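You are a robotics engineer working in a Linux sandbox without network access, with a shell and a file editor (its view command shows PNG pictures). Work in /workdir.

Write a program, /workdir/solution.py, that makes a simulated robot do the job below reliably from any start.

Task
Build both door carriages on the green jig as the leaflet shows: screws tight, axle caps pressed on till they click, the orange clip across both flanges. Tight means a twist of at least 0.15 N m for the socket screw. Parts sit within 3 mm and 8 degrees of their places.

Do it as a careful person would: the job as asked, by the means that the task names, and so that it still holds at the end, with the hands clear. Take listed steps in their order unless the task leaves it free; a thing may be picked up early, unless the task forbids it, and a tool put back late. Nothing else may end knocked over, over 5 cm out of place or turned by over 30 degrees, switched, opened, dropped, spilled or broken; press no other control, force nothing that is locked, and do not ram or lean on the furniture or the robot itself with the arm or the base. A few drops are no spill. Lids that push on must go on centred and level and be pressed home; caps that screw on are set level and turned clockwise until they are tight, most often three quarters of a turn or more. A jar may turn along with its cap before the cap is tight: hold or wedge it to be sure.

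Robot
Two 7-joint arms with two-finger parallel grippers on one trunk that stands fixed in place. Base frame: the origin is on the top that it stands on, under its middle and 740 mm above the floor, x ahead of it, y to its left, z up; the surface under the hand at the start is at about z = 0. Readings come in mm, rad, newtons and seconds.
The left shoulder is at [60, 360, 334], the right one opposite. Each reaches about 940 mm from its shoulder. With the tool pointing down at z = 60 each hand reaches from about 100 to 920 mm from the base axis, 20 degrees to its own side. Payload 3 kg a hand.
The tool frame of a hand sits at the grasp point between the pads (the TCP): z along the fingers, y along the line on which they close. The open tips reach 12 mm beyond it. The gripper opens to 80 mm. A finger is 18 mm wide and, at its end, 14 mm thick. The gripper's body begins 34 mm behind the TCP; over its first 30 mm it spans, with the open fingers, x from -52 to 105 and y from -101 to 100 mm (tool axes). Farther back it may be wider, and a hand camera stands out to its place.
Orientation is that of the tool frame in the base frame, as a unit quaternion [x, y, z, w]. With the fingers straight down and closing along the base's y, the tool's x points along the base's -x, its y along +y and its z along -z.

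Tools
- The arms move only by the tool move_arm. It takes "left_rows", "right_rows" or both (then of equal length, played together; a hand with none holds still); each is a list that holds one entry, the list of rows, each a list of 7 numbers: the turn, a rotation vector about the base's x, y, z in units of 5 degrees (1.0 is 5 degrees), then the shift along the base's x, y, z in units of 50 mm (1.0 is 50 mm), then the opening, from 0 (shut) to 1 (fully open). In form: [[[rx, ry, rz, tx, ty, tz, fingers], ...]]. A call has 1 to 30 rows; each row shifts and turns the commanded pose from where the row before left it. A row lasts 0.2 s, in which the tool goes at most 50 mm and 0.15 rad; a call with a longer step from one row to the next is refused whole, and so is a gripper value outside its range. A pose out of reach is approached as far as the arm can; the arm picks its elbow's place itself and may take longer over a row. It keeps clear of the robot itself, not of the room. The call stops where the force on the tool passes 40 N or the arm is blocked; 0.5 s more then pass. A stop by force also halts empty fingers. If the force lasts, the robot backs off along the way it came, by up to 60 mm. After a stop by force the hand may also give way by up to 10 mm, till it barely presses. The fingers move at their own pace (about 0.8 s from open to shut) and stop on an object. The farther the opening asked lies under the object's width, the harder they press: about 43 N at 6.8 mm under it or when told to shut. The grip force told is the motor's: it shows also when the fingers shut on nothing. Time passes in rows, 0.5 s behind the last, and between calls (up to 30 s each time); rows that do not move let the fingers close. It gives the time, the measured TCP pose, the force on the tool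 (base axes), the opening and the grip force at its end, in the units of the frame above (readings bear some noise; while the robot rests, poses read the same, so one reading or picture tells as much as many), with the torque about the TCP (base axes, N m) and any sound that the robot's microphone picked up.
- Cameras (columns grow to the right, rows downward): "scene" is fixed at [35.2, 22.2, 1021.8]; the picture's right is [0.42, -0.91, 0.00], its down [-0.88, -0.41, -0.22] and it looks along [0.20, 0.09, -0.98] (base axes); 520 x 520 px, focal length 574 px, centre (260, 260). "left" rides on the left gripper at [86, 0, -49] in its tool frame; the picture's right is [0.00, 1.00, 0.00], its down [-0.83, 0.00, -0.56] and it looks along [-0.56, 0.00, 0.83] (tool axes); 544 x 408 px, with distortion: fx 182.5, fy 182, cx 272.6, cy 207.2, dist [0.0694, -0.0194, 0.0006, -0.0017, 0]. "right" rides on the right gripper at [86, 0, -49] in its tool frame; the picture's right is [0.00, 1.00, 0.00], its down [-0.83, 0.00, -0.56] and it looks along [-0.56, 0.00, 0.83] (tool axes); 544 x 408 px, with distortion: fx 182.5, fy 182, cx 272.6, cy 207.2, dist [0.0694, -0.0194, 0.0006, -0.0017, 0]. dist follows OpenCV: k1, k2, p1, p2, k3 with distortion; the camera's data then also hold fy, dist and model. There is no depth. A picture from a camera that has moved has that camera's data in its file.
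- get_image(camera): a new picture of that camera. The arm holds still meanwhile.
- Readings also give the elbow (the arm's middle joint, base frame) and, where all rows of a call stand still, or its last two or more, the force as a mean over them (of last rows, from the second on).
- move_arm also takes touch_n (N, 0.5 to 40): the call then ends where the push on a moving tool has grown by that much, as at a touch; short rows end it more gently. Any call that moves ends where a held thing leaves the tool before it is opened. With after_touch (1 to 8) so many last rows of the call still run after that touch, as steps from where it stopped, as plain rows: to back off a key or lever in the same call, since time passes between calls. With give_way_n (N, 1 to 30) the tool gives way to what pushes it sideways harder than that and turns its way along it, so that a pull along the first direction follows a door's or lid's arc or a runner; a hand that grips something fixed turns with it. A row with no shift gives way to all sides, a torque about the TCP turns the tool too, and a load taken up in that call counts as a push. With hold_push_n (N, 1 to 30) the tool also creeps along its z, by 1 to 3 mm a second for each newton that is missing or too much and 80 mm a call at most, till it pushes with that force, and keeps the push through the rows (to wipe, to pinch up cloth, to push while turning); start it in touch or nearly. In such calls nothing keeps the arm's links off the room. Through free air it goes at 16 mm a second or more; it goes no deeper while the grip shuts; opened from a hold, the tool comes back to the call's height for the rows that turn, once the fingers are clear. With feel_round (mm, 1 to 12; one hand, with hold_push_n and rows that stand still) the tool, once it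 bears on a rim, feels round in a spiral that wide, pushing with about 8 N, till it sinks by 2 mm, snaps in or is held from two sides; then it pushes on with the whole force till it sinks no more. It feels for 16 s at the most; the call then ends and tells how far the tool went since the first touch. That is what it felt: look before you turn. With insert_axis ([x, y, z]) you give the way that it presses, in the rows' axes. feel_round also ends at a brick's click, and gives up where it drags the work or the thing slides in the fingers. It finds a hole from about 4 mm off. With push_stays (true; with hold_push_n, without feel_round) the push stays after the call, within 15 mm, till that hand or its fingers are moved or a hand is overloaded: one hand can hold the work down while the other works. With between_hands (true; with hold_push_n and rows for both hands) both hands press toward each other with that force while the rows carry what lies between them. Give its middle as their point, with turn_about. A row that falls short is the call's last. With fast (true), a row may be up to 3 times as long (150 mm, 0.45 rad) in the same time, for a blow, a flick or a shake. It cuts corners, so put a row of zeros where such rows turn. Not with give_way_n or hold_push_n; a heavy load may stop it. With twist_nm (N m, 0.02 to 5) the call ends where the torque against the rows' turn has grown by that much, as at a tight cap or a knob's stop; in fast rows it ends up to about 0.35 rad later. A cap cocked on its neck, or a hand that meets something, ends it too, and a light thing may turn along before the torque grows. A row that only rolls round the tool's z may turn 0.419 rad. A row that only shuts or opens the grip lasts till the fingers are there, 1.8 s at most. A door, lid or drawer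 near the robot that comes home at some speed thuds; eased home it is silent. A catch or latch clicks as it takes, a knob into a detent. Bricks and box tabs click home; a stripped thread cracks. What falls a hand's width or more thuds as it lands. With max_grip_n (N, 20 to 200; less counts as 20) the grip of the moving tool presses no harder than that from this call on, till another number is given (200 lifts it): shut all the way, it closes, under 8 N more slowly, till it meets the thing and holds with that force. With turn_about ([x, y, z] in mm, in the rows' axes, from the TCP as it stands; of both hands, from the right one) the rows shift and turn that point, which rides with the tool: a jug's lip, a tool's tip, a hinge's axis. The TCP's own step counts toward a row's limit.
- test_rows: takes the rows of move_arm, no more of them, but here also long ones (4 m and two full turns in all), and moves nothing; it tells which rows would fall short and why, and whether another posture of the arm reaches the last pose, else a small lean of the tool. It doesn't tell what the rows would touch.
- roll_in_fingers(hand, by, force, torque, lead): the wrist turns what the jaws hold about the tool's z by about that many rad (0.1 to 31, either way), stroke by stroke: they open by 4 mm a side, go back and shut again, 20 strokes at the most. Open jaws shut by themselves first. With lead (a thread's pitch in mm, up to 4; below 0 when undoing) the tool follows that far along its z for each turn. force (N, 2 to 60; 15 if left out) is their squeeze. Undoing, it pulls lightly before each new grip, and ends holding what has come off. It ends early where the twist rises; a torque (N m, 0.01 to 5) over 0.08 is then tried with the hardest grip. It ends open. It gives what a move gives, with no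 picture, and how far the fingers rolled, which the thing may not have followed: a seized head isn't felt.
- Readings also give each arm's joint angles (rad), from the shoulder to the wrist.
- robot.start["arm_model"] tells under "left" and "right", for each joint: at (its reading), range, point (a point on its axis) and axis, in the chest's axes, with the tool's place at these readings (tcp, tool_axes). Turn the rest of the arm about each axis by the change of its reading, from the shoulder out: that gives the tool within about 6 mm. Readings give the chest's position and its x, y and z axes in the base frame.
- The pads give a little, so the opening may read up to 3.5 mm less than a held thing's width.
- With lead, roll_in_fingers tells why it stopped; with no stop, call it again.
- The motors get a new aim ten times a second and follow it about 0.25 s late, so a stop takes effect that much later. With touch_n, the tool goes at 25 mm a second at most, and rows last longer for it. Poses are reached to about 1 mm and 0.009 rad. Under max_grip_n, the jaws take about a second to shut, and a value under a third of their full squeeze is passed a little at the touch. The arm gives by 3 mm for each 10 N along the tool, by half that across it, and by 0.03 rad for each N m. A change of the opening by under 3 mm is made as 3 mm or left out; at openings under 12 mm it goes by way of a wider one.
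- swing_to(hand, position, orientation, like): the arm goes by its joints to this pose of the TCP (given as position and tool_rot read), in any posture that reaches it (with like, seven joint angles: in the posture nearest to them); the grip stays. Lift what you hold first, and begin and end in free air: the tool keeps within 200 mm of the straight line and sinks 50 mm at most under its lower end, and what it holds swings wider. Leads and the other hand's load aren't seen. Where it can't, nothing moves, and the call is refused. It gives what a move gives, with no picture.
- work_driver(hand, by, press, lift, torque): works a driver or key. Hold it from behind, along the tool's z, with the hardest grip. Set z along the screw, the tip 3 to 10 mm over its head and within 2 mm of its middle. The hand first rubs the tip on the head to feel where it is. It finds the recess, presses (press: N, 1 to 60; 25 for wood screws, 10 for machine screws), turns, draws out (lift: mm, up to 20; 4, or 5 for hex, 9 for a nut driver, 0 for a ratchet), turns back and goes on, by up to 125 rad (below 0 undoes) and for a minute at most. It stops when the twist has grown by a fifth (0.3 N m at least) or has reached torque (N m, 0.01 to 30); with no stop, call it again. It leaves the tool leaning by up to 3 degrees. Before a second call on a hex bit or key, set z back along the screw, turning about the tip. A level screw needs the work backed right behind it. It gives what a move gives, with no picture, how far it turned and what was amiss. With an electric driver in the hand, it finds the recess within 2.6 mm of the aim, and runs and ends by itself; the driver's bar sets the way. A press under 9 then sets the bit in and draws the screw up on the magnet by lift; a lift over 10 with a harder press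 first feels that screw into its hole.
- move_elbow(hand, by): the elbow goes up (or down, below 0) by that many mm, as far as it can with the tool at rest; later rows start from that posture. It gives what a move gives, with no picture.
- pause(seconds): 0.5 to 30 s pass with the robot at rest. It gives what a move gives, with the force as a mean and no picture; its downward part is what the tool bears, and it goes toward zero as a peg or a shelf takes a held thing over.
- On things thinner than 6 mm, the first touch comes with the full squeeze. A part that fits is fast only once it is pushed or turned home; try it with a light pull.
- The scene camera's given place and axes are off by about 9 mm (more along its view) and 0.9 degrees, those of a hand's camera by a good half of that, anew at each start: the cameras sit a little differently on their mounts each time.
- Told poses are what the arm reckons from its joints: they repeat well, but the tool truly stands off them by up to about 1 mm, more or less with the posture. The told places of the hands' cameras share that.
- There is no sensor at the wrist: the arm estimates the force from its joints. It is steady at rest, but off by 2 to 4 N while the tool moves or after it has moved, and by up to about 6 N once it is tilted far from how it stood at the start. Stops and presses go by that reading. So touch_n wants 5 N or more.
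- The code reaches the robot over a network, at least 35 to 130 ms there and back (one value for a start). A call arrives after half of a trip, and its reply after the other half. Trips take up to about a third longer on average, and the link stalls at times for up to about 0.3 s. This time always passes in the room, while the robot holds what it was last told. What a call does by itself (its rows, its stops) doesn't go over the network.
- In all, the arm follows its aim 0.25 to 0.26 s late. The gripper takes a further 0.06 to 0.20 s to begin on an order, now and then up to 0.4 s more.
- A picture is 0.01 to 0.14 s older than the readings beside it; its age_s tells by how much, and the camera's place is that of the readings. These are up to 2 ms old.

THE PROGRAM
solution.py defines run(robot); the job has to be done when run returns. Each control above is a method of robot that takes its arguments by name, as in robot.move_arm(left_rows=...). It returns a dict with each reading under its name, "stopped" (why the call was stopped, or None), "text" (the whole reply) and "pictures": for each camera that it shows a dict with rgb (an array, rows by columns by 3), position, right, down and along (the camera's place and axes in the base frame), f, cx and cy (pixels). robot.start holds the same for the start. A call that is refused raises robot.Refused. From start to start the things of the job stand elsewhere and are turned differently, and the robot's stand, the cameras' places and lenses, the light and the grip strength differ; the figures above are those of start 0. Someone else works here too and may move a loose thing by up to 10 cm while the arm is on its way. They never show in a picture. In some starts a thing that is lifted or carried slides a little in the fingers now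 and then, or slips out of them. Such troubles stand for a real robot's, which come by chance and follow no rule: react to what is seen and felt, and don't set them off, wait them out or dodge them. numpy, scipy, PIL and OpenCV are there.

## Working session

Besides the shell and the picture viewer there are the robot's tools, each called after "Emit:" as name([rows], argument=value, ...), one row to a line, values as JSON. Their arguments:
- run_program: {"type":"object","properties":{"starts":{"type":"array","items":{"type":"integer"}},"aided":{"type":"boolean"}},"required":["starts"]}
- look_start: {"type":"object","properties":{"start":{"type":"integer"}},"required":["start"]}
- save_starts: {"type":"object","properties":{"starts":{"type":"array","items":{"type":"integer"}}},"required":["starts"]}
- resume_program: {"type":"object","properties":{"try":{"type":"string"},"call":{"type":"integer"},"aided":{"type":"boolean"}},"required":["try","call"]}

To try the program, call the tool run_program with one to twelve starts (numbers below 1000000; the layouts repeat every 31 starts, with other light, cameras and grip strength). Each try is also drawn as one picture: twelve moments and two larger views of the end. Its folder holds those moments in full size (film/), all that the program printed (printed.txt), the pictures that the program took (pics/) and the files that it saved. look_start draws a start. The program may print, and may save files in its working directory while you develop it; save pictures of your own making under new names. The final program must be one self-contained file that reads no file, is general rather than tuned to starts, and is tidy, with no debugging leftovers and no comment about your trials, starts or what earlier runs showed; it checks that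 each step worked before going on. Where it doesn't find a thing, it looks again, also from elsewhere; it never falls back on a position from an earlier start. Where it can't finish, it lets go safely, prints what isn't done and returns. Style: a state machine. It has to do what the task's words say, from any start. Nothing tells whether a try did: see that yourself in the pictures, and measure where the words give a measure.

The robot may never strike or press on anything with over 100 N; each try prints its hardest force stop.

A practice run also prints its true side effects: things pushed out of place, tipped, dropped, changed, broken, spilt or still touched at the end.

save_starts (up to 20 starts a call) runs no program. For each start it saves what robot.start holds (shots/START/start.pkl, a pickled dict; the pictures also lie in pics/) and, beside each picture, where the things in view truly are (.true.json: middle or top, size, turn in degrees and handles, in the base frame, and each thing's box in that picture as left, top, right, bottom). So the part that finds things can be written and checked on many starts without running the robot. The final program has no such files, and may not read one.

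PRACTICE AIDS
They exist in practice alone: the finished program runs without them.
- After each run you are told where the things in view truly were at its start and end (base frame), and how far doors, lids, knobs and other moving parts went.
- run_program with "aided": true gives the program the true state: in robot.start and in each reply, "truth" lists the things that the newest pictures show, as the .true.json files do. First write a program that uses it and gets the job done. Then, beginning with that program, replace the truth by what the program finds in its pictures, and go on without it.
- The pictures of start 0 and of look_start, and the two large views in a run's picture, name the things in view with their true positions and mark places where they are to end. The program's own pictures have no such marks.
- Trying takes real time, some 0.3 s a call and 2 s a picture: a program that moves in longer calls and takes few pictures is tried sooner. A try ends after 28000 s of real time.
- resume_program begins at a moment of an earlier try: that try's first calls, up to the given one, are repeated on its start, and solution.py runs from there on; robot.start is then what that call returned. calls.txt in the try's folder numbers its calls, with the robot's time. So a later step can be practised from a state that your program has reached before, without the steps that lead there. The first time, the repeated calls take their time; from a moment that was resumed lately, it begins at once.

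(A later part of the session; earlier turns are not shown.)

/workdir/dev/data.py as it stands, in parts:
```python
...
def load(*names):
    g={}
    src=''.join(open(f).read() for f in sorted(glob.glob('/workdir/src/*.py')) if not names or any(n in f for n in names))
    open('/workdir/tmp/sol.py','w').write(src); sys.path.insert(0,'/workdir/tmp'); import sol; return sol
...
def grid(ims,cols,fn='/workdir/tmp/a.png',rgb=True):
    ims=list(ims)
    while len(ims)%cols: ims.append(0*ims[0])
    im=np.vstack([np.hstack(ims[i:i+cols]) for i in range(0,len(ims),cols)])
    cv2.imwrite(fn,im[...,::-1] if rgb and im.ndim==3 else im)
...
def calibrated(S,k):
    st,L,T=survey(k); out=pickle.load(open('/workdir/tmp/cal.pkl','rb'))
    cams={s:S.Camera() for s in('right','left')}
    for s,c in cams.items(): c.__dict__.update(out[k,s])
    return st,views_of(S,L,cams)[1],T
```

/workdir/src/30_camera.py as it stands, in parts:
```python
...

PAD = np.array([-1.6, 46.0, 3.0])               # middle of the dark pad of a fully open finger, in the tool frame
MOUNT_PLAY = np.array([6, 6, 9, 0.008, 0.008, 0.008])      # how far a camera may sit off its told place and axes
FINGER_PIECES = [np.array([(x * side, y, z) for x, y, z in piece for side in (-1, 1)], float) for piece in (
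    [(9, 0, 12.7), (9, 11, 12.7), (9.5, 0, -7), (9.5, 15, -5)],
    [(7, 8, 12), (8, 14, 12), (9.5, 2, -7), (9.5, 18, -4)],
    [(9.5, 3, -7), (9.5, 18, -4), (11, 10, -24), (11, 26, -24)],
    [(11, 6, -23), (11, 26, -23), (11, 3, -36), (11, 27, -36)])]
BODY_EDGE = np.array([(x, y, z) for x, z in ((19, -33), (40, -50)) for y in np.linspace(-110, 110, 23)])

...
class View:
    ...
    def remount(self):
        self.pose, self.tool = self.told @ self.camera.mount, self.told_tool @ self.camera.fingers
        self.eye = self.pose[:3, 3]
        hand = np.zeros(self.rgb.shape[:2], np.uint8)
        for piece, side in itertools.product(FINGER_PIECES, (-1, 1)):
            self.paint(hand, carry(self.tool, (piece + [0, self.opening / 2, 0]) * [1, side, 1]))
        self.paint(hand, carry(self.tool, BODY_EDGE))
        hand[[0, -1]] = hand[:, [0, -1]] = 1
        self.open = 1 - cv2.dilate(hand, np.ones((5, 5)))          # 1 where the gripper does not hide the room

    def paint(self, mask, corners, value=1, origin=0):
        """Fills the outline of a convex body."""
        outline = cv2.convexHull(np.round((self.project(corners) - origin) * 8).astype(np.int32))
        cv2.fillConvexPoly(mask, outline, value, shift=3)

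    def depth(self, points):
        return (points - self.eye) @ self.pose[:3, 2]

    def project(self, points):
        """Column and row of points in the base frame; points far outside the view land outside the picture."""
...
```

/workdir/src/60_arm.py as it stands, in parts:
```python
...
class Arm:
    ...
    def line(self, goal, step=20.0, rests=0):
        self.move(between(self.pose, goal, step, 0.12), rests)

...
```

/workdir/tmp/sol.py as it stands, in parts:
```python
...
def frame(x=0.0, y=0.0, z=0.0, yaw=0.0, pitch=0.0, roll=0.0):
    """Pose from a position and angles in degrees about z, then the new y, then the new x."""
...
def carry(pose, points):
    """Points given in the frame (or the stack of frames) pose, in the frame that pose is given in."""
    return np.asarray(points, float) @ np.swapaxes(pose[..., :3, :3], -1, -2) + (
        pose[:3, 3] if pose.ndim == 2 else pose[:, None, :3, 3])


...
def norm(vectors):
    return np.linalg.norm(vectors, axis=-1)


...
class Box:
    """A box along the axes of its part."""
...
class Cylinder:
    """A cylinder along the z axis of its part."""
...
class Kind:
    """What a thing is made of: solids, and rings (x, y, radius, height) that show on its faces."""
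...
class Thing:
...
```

View /workdir/tmp/a.png

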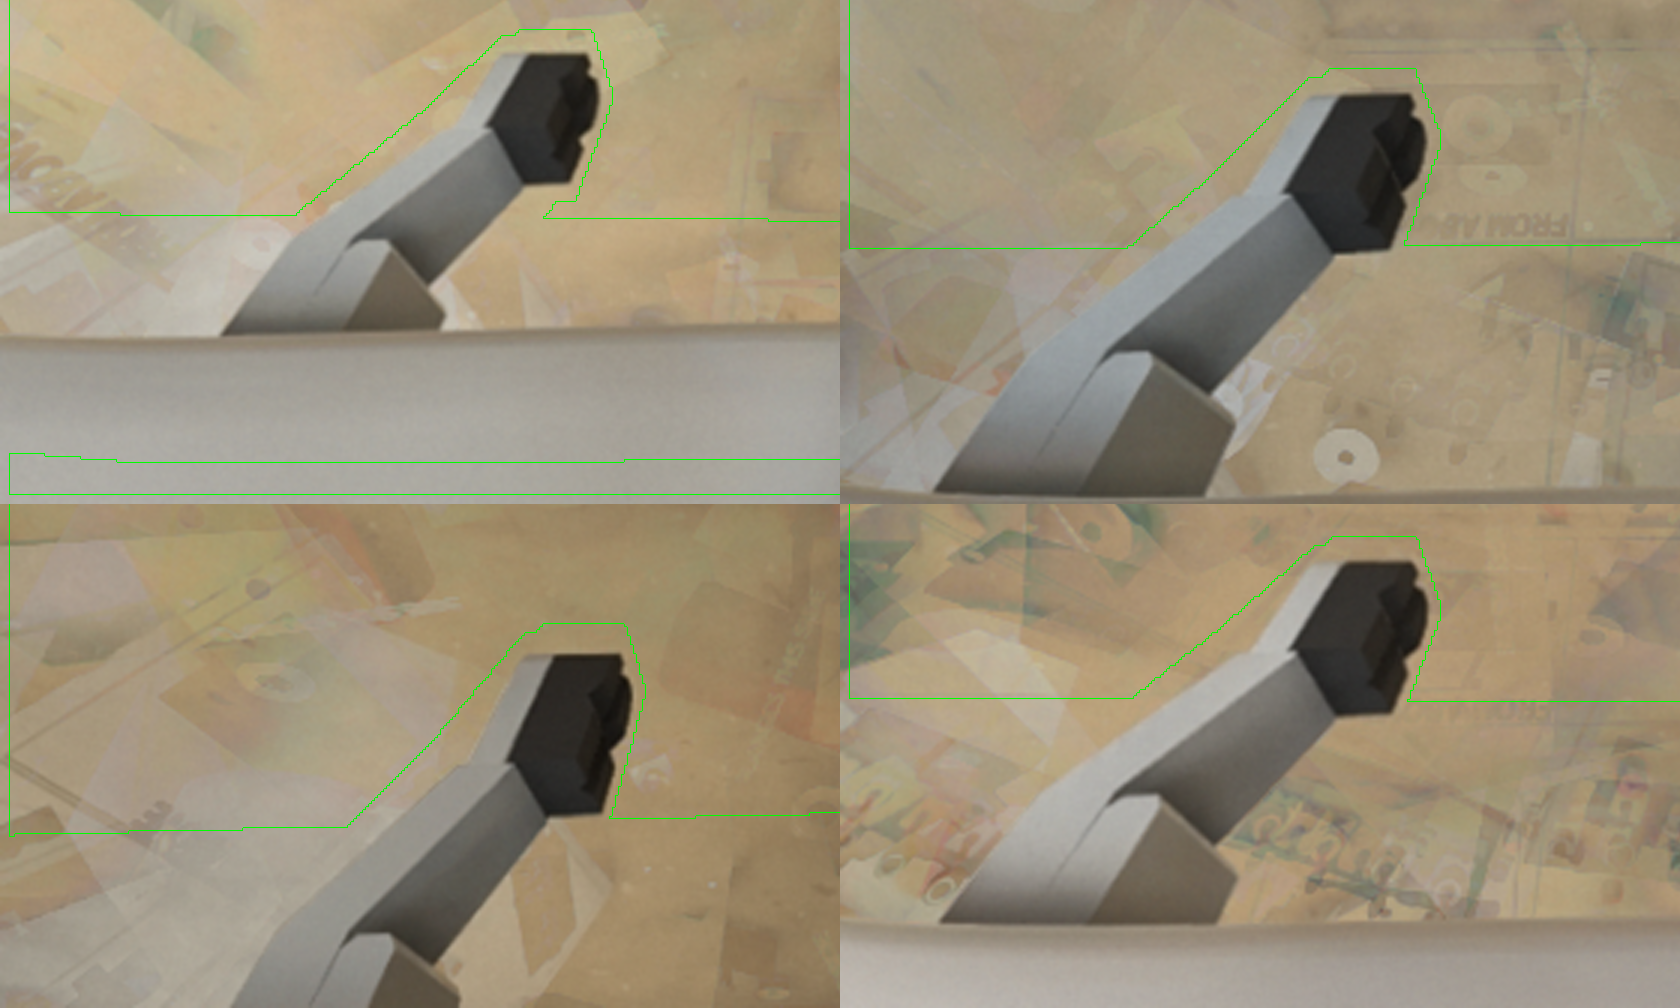

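```bash
cd /workdir; python3 - <<'EOF'
s=open('src/30_camera.py').read()
s=s.replace("[(9, 0, 12.7), (9, 11, 12.7), (9.5, 0, -7), (9.5, 15, -5)],\n    [(7, 8, 12), (8, 14, 12), (9.5, 2, -7), (9.5, 18, -4)],","[(8, 0.5, 11.5), (7, 14, 12), (9, 0.5, -6.5), (9, 16.5, -3)],")
s=s.replace("[(9.5, 3, -7), (9.5, 18, -4), (11, 10, -24), (11, 26, -24)],","[(9, 4, -7), (9, 17, -3), (11, 10, -24), (11, 26.5, -24)],")
s=s.replace("BODY_EDGE = np.array([(x, y, z) for x, z in ((19, -33), (40, -50)) for y in np.linspace(-110, 110, 23)])","BODY_EDGE = np.array([19.0, 0.0, -33.0])        # the gripper's body hides the picture from this point down")
s=s.replace("        self.paint(hand, carry(self.tool, BODY_EDGE))\n","        hand[int(self.project(carry(self.tool, BODY_EDGE))[1]):] = 1\n")
s=s.replace("PAD = np.array([-1.6, 46.0, 3.0])","PAD = np.array([-1.4, 46.0, 3.25])").replace("3.25])               #","3.25])              #")
open('src/30_camera.py','w').write(s)
EOF
cat > tmp/t2.py <<'EOF'
import sys; sys.path.insert(0,'/workdir/dev')
from data import *
S=load('10_','20_','30_'); ims=[]
def crop(v,c,half,out=240):
    u=v.project(np.array(c,float)); s=out/(2*half*182/v.depth(np.array(c,float)))
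    return cv2.warpAffine(v.rgb,np.array([[-s,0,out/2+s*u[0]],[0,-s,out/2+s*u[1]]]),(out,out),flags=cv2.INTER_CUBIC)
rows={}
for k in (0,2,4,5,7,9,11):
    st,V,T=calibrated(S,k)
    for name,half in (('door wheel',32),('pair clip',60),('hex key',90),('socket screw',24),('axle cap',20)):
        best=[]
        for t in T:
            if t['name']!=name: continue
            c=np.array(t['centre'],float)
            for v in V:
                u=v.project(c)
                if 50<u[0]<490 and 40<u[1]<255: best.append((v.depth(c),v,c))
        d,v,c=min(best,key=lambda b:b[0]); rows.setdefault(name,[]).append(crop(v,c,half))
grid([i for r in rows.values() for i in r],7)
EOF
python3 tmp/t2.py
```

```text
Traceback (most recent call last):
  File "/workdir/tmp/t2.py", line 18, in <module>
    d,v,c=min(best,key=lambda b:b[0]); rows.setdefault(name,[]).append(crop(v,c,half))
          ~~~^^^^^^^^^^^^^^^^^^^^^^^^
ValueError: min() iterable argument is empty
```

View /workdir/tmp/a.png

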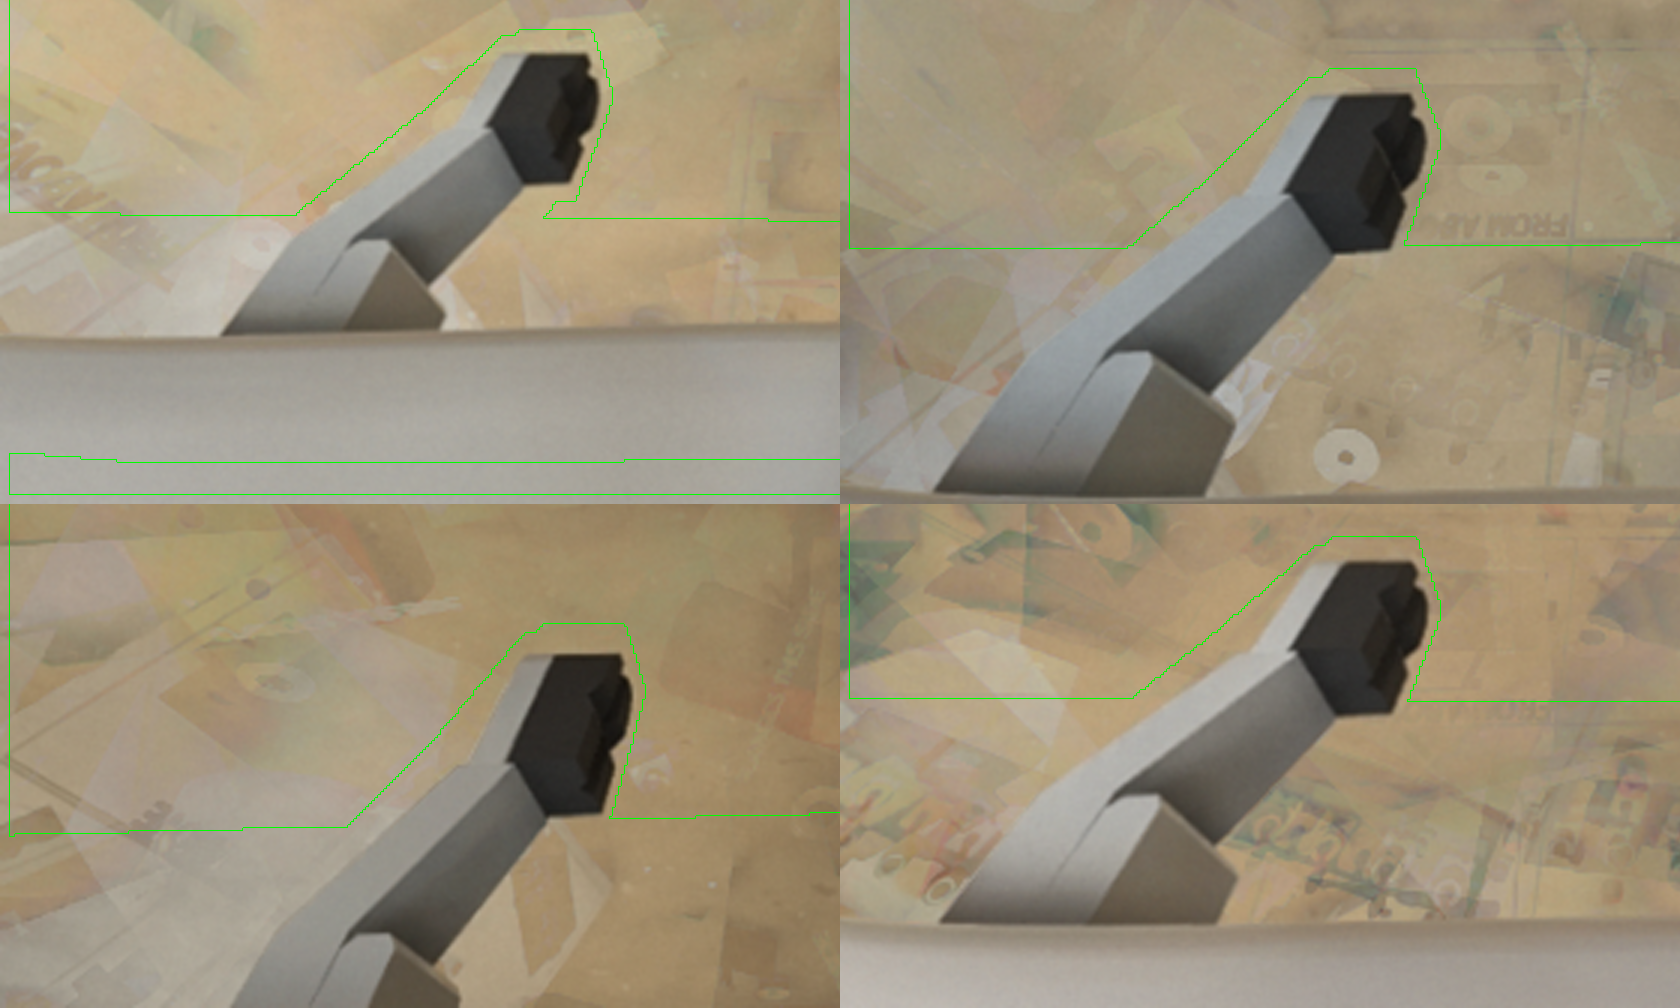

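```bash
cd /workdir; sed -i 's/if 50<u\[0\]<490 and 40<u\[1\]<255: best.append((v.depth(c),v,c))/if 20<u[0]<520 and 15<u[1]<265: best.append((v.depth(c),v,c))/' tmp/t2.py; sed -i 's/        d,v,c=min(best/        if not best: print(k,name,[t for t in T if t["name"]==name]); best=[(0,V[0],np.array([300.,-500,0]))]\n        d,v,c=min(best/' tmp/t2.py; python3 tmp/t2.py
```

```text
4 hex key [{'name': 'hex key', 'centre': [535.0, -277.0, 54.0], 'size': [22.0, 72.0, 97.0], 'yaw': -59.0, 'tilt': 0, 'foot_top_z': [5.0, 102.0]}]
```

View /workdir/tmp/a.png

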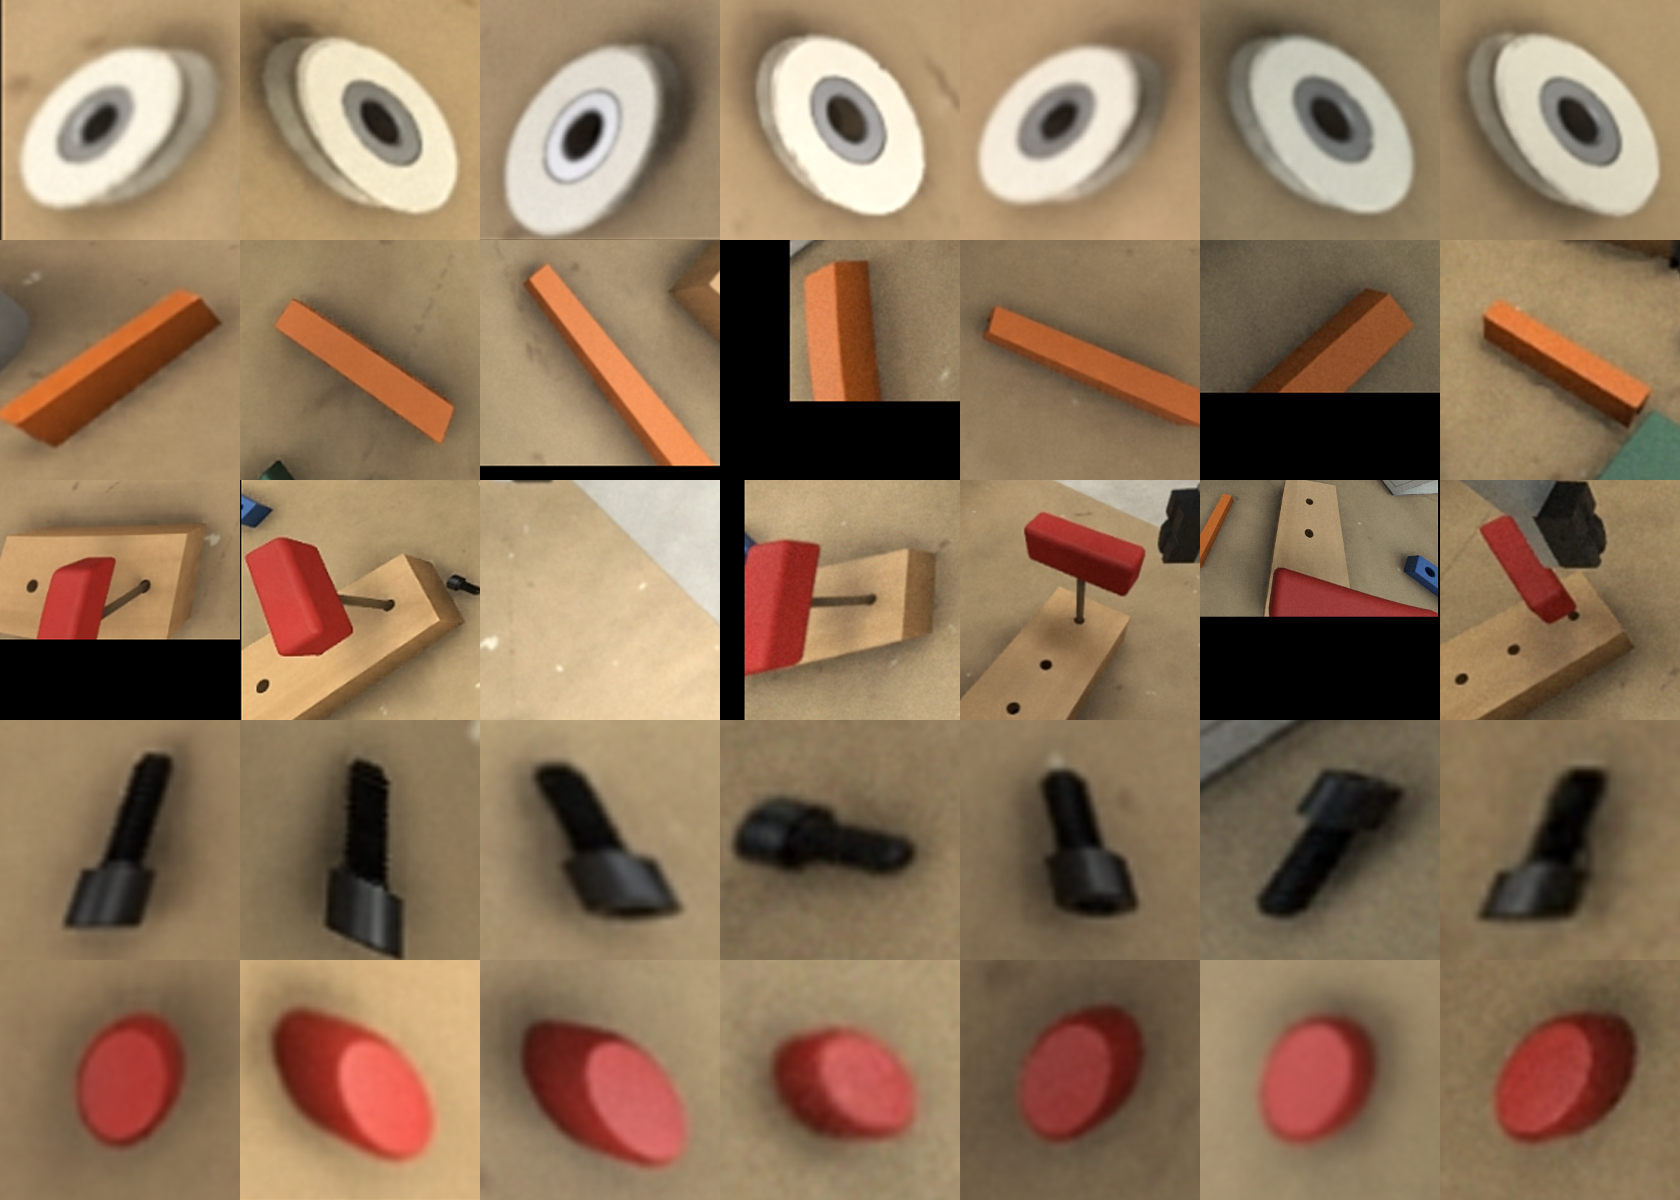

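```bash
cd /workdir; cat > src/25_things.py <<'EOF'

# ---------------------------------------------------------------------------------------------- things

BOTH = (-1, 1)
BRACKET = Kind('bracket', [Box((-56, -29.5, 0), (56, 33.5, 4)), Box((-56, -33.5, 0), (56, -29.5, 26)),
                           Cylinder(0, 15.5, 2.2, 4, 10)]
               + [Cylinder(37 * side, 15.5, 7, 4, 6) for side in BOTH]
               + [Cylinder(37 * side, 15.5, 4, 6, 25.3) for side in BOTH]
               + [Box((12.5 * side - 1, -18.5, 4), (12.5 * side + 1, -6.5, 8)) for side in BOTH],
               [(-40, -14.5, 3.3, 4), (40, -14.5, 3.3, 4), (0, -6.5, 4, 4)])
BLOCK = Kind('block', [Box((-11, -25.5, 0), (11, 17.5, 14)), Box((-11, 17.5, 0), (11, 25.5, 22))],
             [(0, -13.5, 4.5, 14), (0, 8.5, 3, 14)])
SCREW = Kind('screw', [Cylinder(0, 0, 4, 0, 18), Cylinder(0, 0, 6.5, 18, 26)])
WHEEL = Kind('wheel', [Cylinder(0, 0, 17, 0, 2), Cylinder(0, 0, 13, 2, 10), Cylinder(0, 0, 17, 10, 12)],
             [(0, 0, 8.4, 12), (0, 0, 4.2, 12)])
CAP = Kind('cap', [Cylinder(0, 0, 8, 0, 11)], [(0, 0, 6.7, 12)])
CLIP = Kind('clip', [Box((-45, -7, 0), (45, 7, 18))])
JIG = Kind('jig', [Box((-150, -52.5, 0), (150, 52.5, 18))]
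           + [Cylinder(x, -13.5, 2.75, 18, 27) for x in (-115, -35, 35, 115)])
HOLDER = Kind('holder', [Box((-75, -35, 0), (75, 35, 32))])
KEY = Kind('key', [Box((-11, -36, 80), (11, 36, 102)), Cylinder(0, 0, 3, 32, 80)])
EOF
cat >> dev/data.py <<'EOF'
def truth_things(S,T):
    K={'roller bracket':S.BRACKET,'anti-jump block':S.BLOCK,'door wheel':S.WHEEL,'pair clip':S.CLIP,'axle cap':S.CAP,'socket screw':S.SCREW,'hex key':S.KEY,'screw holder':S.HOLDER}
    out=[]
    for t in T:
        if t['name'] not in K: continue
        k=K[t['name']]; x,y,z=t['centre']
        if k is S.SCREW: P=S.frame(x,y,z)@S.frame(z=-13)
        else: P=S.frame(x,y,0 if k is S.KEY else t['foot_top_z'][0],t['yaw'])
        out.append(S.Thing(k,P))
    return out
EOF
cat > tmp/t2.py <<'EOF'
import sys; sys.path.insert(0,'/workdir/dev')
from data import *
S=load('10_','20_','25_','30_'); np.set_printoptions(suppress=True,linewidth=200,precision=2)
C={}
for k in range(12):
    st,V,T=calibrated(S,k); TH=truth_things(S,T)
    for v in V:
        f=v.rgb.astype(np.float32)+3; lg=np.log(f); ab=lg[...,:2]-lg[...,1:]-v.camera.tint
        bare=(np.abs(ab).max(2)<0.06)&(v.open>0)
        if bare.sum()<5000: continue
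        val=f.max(2)/np.median(f.max(2)[bare]); F=np.dstack([ab,val])
        C.setdefault('table',[]).append(F[bare][::200])
        g=(ab[...,0]<-0.35)&(ab[...,1]>-0.3)&(v.open>0); g=cv2.erode(g.astype(np.uint8),np.ones((9,9)))>0
        C.setdefault('jig',[]).append(F[g][::50])
        for t in TH:
            u=v.project(t.middle)
            if not(20<u[0]<520 and 15<u[1]<245) or v.depth(t.middle)>330: continue
            if any(o.kind is S.KEY and o is not t and np.linalg.norm(v.project(o.middle+[0,0,25])-u)<90 for o in TH) and t.kind is not S.HOLDER: continue
            m=np.zeros(v.open.shape,np.uint8)
            if t.kind is S.SCREW: cv2.circle(m,tuple(np.round(u).astype(int)),1,1,-1)
            else:
                for s in t.kind.solids[:1 if t.kind is S.KEY else 9]: v.paint(m,S.carry(t.pose,s.corners))
                m=cv2.erode(m,np.ones((5,5)))
            x=F[(m&v.open)>0]; C.setdefault(t.kind.name,[]).append(x[::max(1,len(x)//60)])
import matplotlib; matplotlib.use('Agg'); import matplotlib.pyplot as plt
fig,ax=plt.subplots(1,2,figsize=(18,8))
for n,x in C.items():
    x=np.vstack(x); print(n,len(x),*np.percentile(x,[2,10,50,90,98],axis=0).T)
    x=x[np.random.permutation(len(x))[:2500]]; ax[0].plot(x[:,0],x[:,1],'.',ms=2,label=n); ax[1].plot(x[:,0]+x[:,1],x[:,2],'.',ms=2)
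ax[0].legend(markerscale=8); ax[0].grid(); ax[1].grid(); plt.tight_layout(); plt.savefig('tmp/a.png',dpi=80)
EOF
python3 tmp/t2.py
```

```text
Traceback (most recent call last):
  File "/workdir/tmp/t2.py", line 25, in <module>
    import matplotlib; matplotlib.use('Agg'); import matplotlib.pyplot as plt
    ^^^^^^^^^^^^^^^^^
ModuleNotFoundError: No module named 'matplotlib'
```

```bash
cd /workdir; python3 - <<'EOF'
s=open('tmp/t2.py').read(); s=s[:s.index('import matplotlib')]
s+='''
im=np.full((700,1500,3),255,np.uint8)
col=dict(table=(200,160,90),jig=(0,160,0),bracket=(120,120,120),block=(0,0,255),wheel=(0,220,220),clip=(255,140,0),cap=(255,0,0),screw=(0,0,0),key=(255,0,255),holder=(200,220,0))
for t in np.arange(-1.5,2,0.25):
    cv2.line(im,(int(300+t*250),0),(int(300+t*250),699),(225,225,225) if t else (150,150,150)); cv2.line(im,(0,int(400-t*250)),(750,int(400-t*250)),(225,225,225) if t else (150,150,150))
    cv2.line(im,(int(1150+t*200),0),(int(1150+t*200),699),(225,225,225) if t else (150,150,150)); cv2.line(im,(800,int(690-t*300)),(1499,int(690-t*300)),(225,225,225))
for n,x in C.items():
    x=np.vstack(x); print(n,len(x),*np.percentile(x,[2,10,50,90,98],axis=0).T)
    for a,b,v in x[np.random.permutation(len(x))[:2000]]:
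        cv2.circle(im,(int(300+a*250),int(400-b*250)),1,col[n],-1); cv2.circle(im,(int(1150+(a+b)*200),int(690-v*300)),1,col[n],-1)
grid([im],1)
'''
open('tmp/t2.py','w').write(s)
EOF
python3 tmp/t2.py
```

```text
table 136540 [-0.02 -0.01  0.    0.02  0.03] [-0.03 -0.02  0.    0.02  0.04] [0.65 0.84 1.   1.11 1.18]
jig 45469 [-0.55 -0.52 -0.47 -0.43 -0.41] [-0.14 -0.12 -0.1  -0.08 -0.07] [0.55 0.62 0.71 0.79 0.82]
key 1899 [0.14 0.78 0.9  1.17 1.24] [-0.21 -0.19 -0.15  0.03  0.14] [0.65 0.73 1.06 1.2  1.28]
holder 3413 [0.04 0.05 0.07 0.19 1.01] [-0.17  0.02  0.06  0.18  0.26] [0.49 0.68 1.17 1.32 1.4 ]
block 7825 [-1.04 -0.66 -0.49 -0.38 -0.24] [-0.95 -0.76 -0.66 -0.58 -0.47] [0.27 0.39 0.87 1.07 1.15]
screw 695 [-0.26 -0.18 -0.08  0.09  0.25] [-0.37 -0.29 -0.19  0.11  0.38] [0.05 0.07 0.13 0.27 0.35]
cap 19909 [0.53 0.62 0.82 1.03 1.09] [-0.23 -0.21 -0.15  0.02  0.12] [0.51 0.62 1.03 1.21 1.28]
bracket 6530 [-0.17 -0.16 -0.15 -0.09  0.01] [-0.3  -0.28 -0.25 -0.18  0.03] [0.48 0.61 1.08 1.45 1.62]
clip 5304 [0.22 0.34 0.41 0.55 0.61] [0.14 0.19 0.32 0.67 0.85] [0.51 0.64 1.26 1.4  1.5 ]
wheel 13686 [-0.17 -0.15 -0.13 -0.09 -0.04] [-0.28 -0.25 -0.2  -0.13 -0.07] [0.25 0.67 1.24 1.42 1.51]
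```

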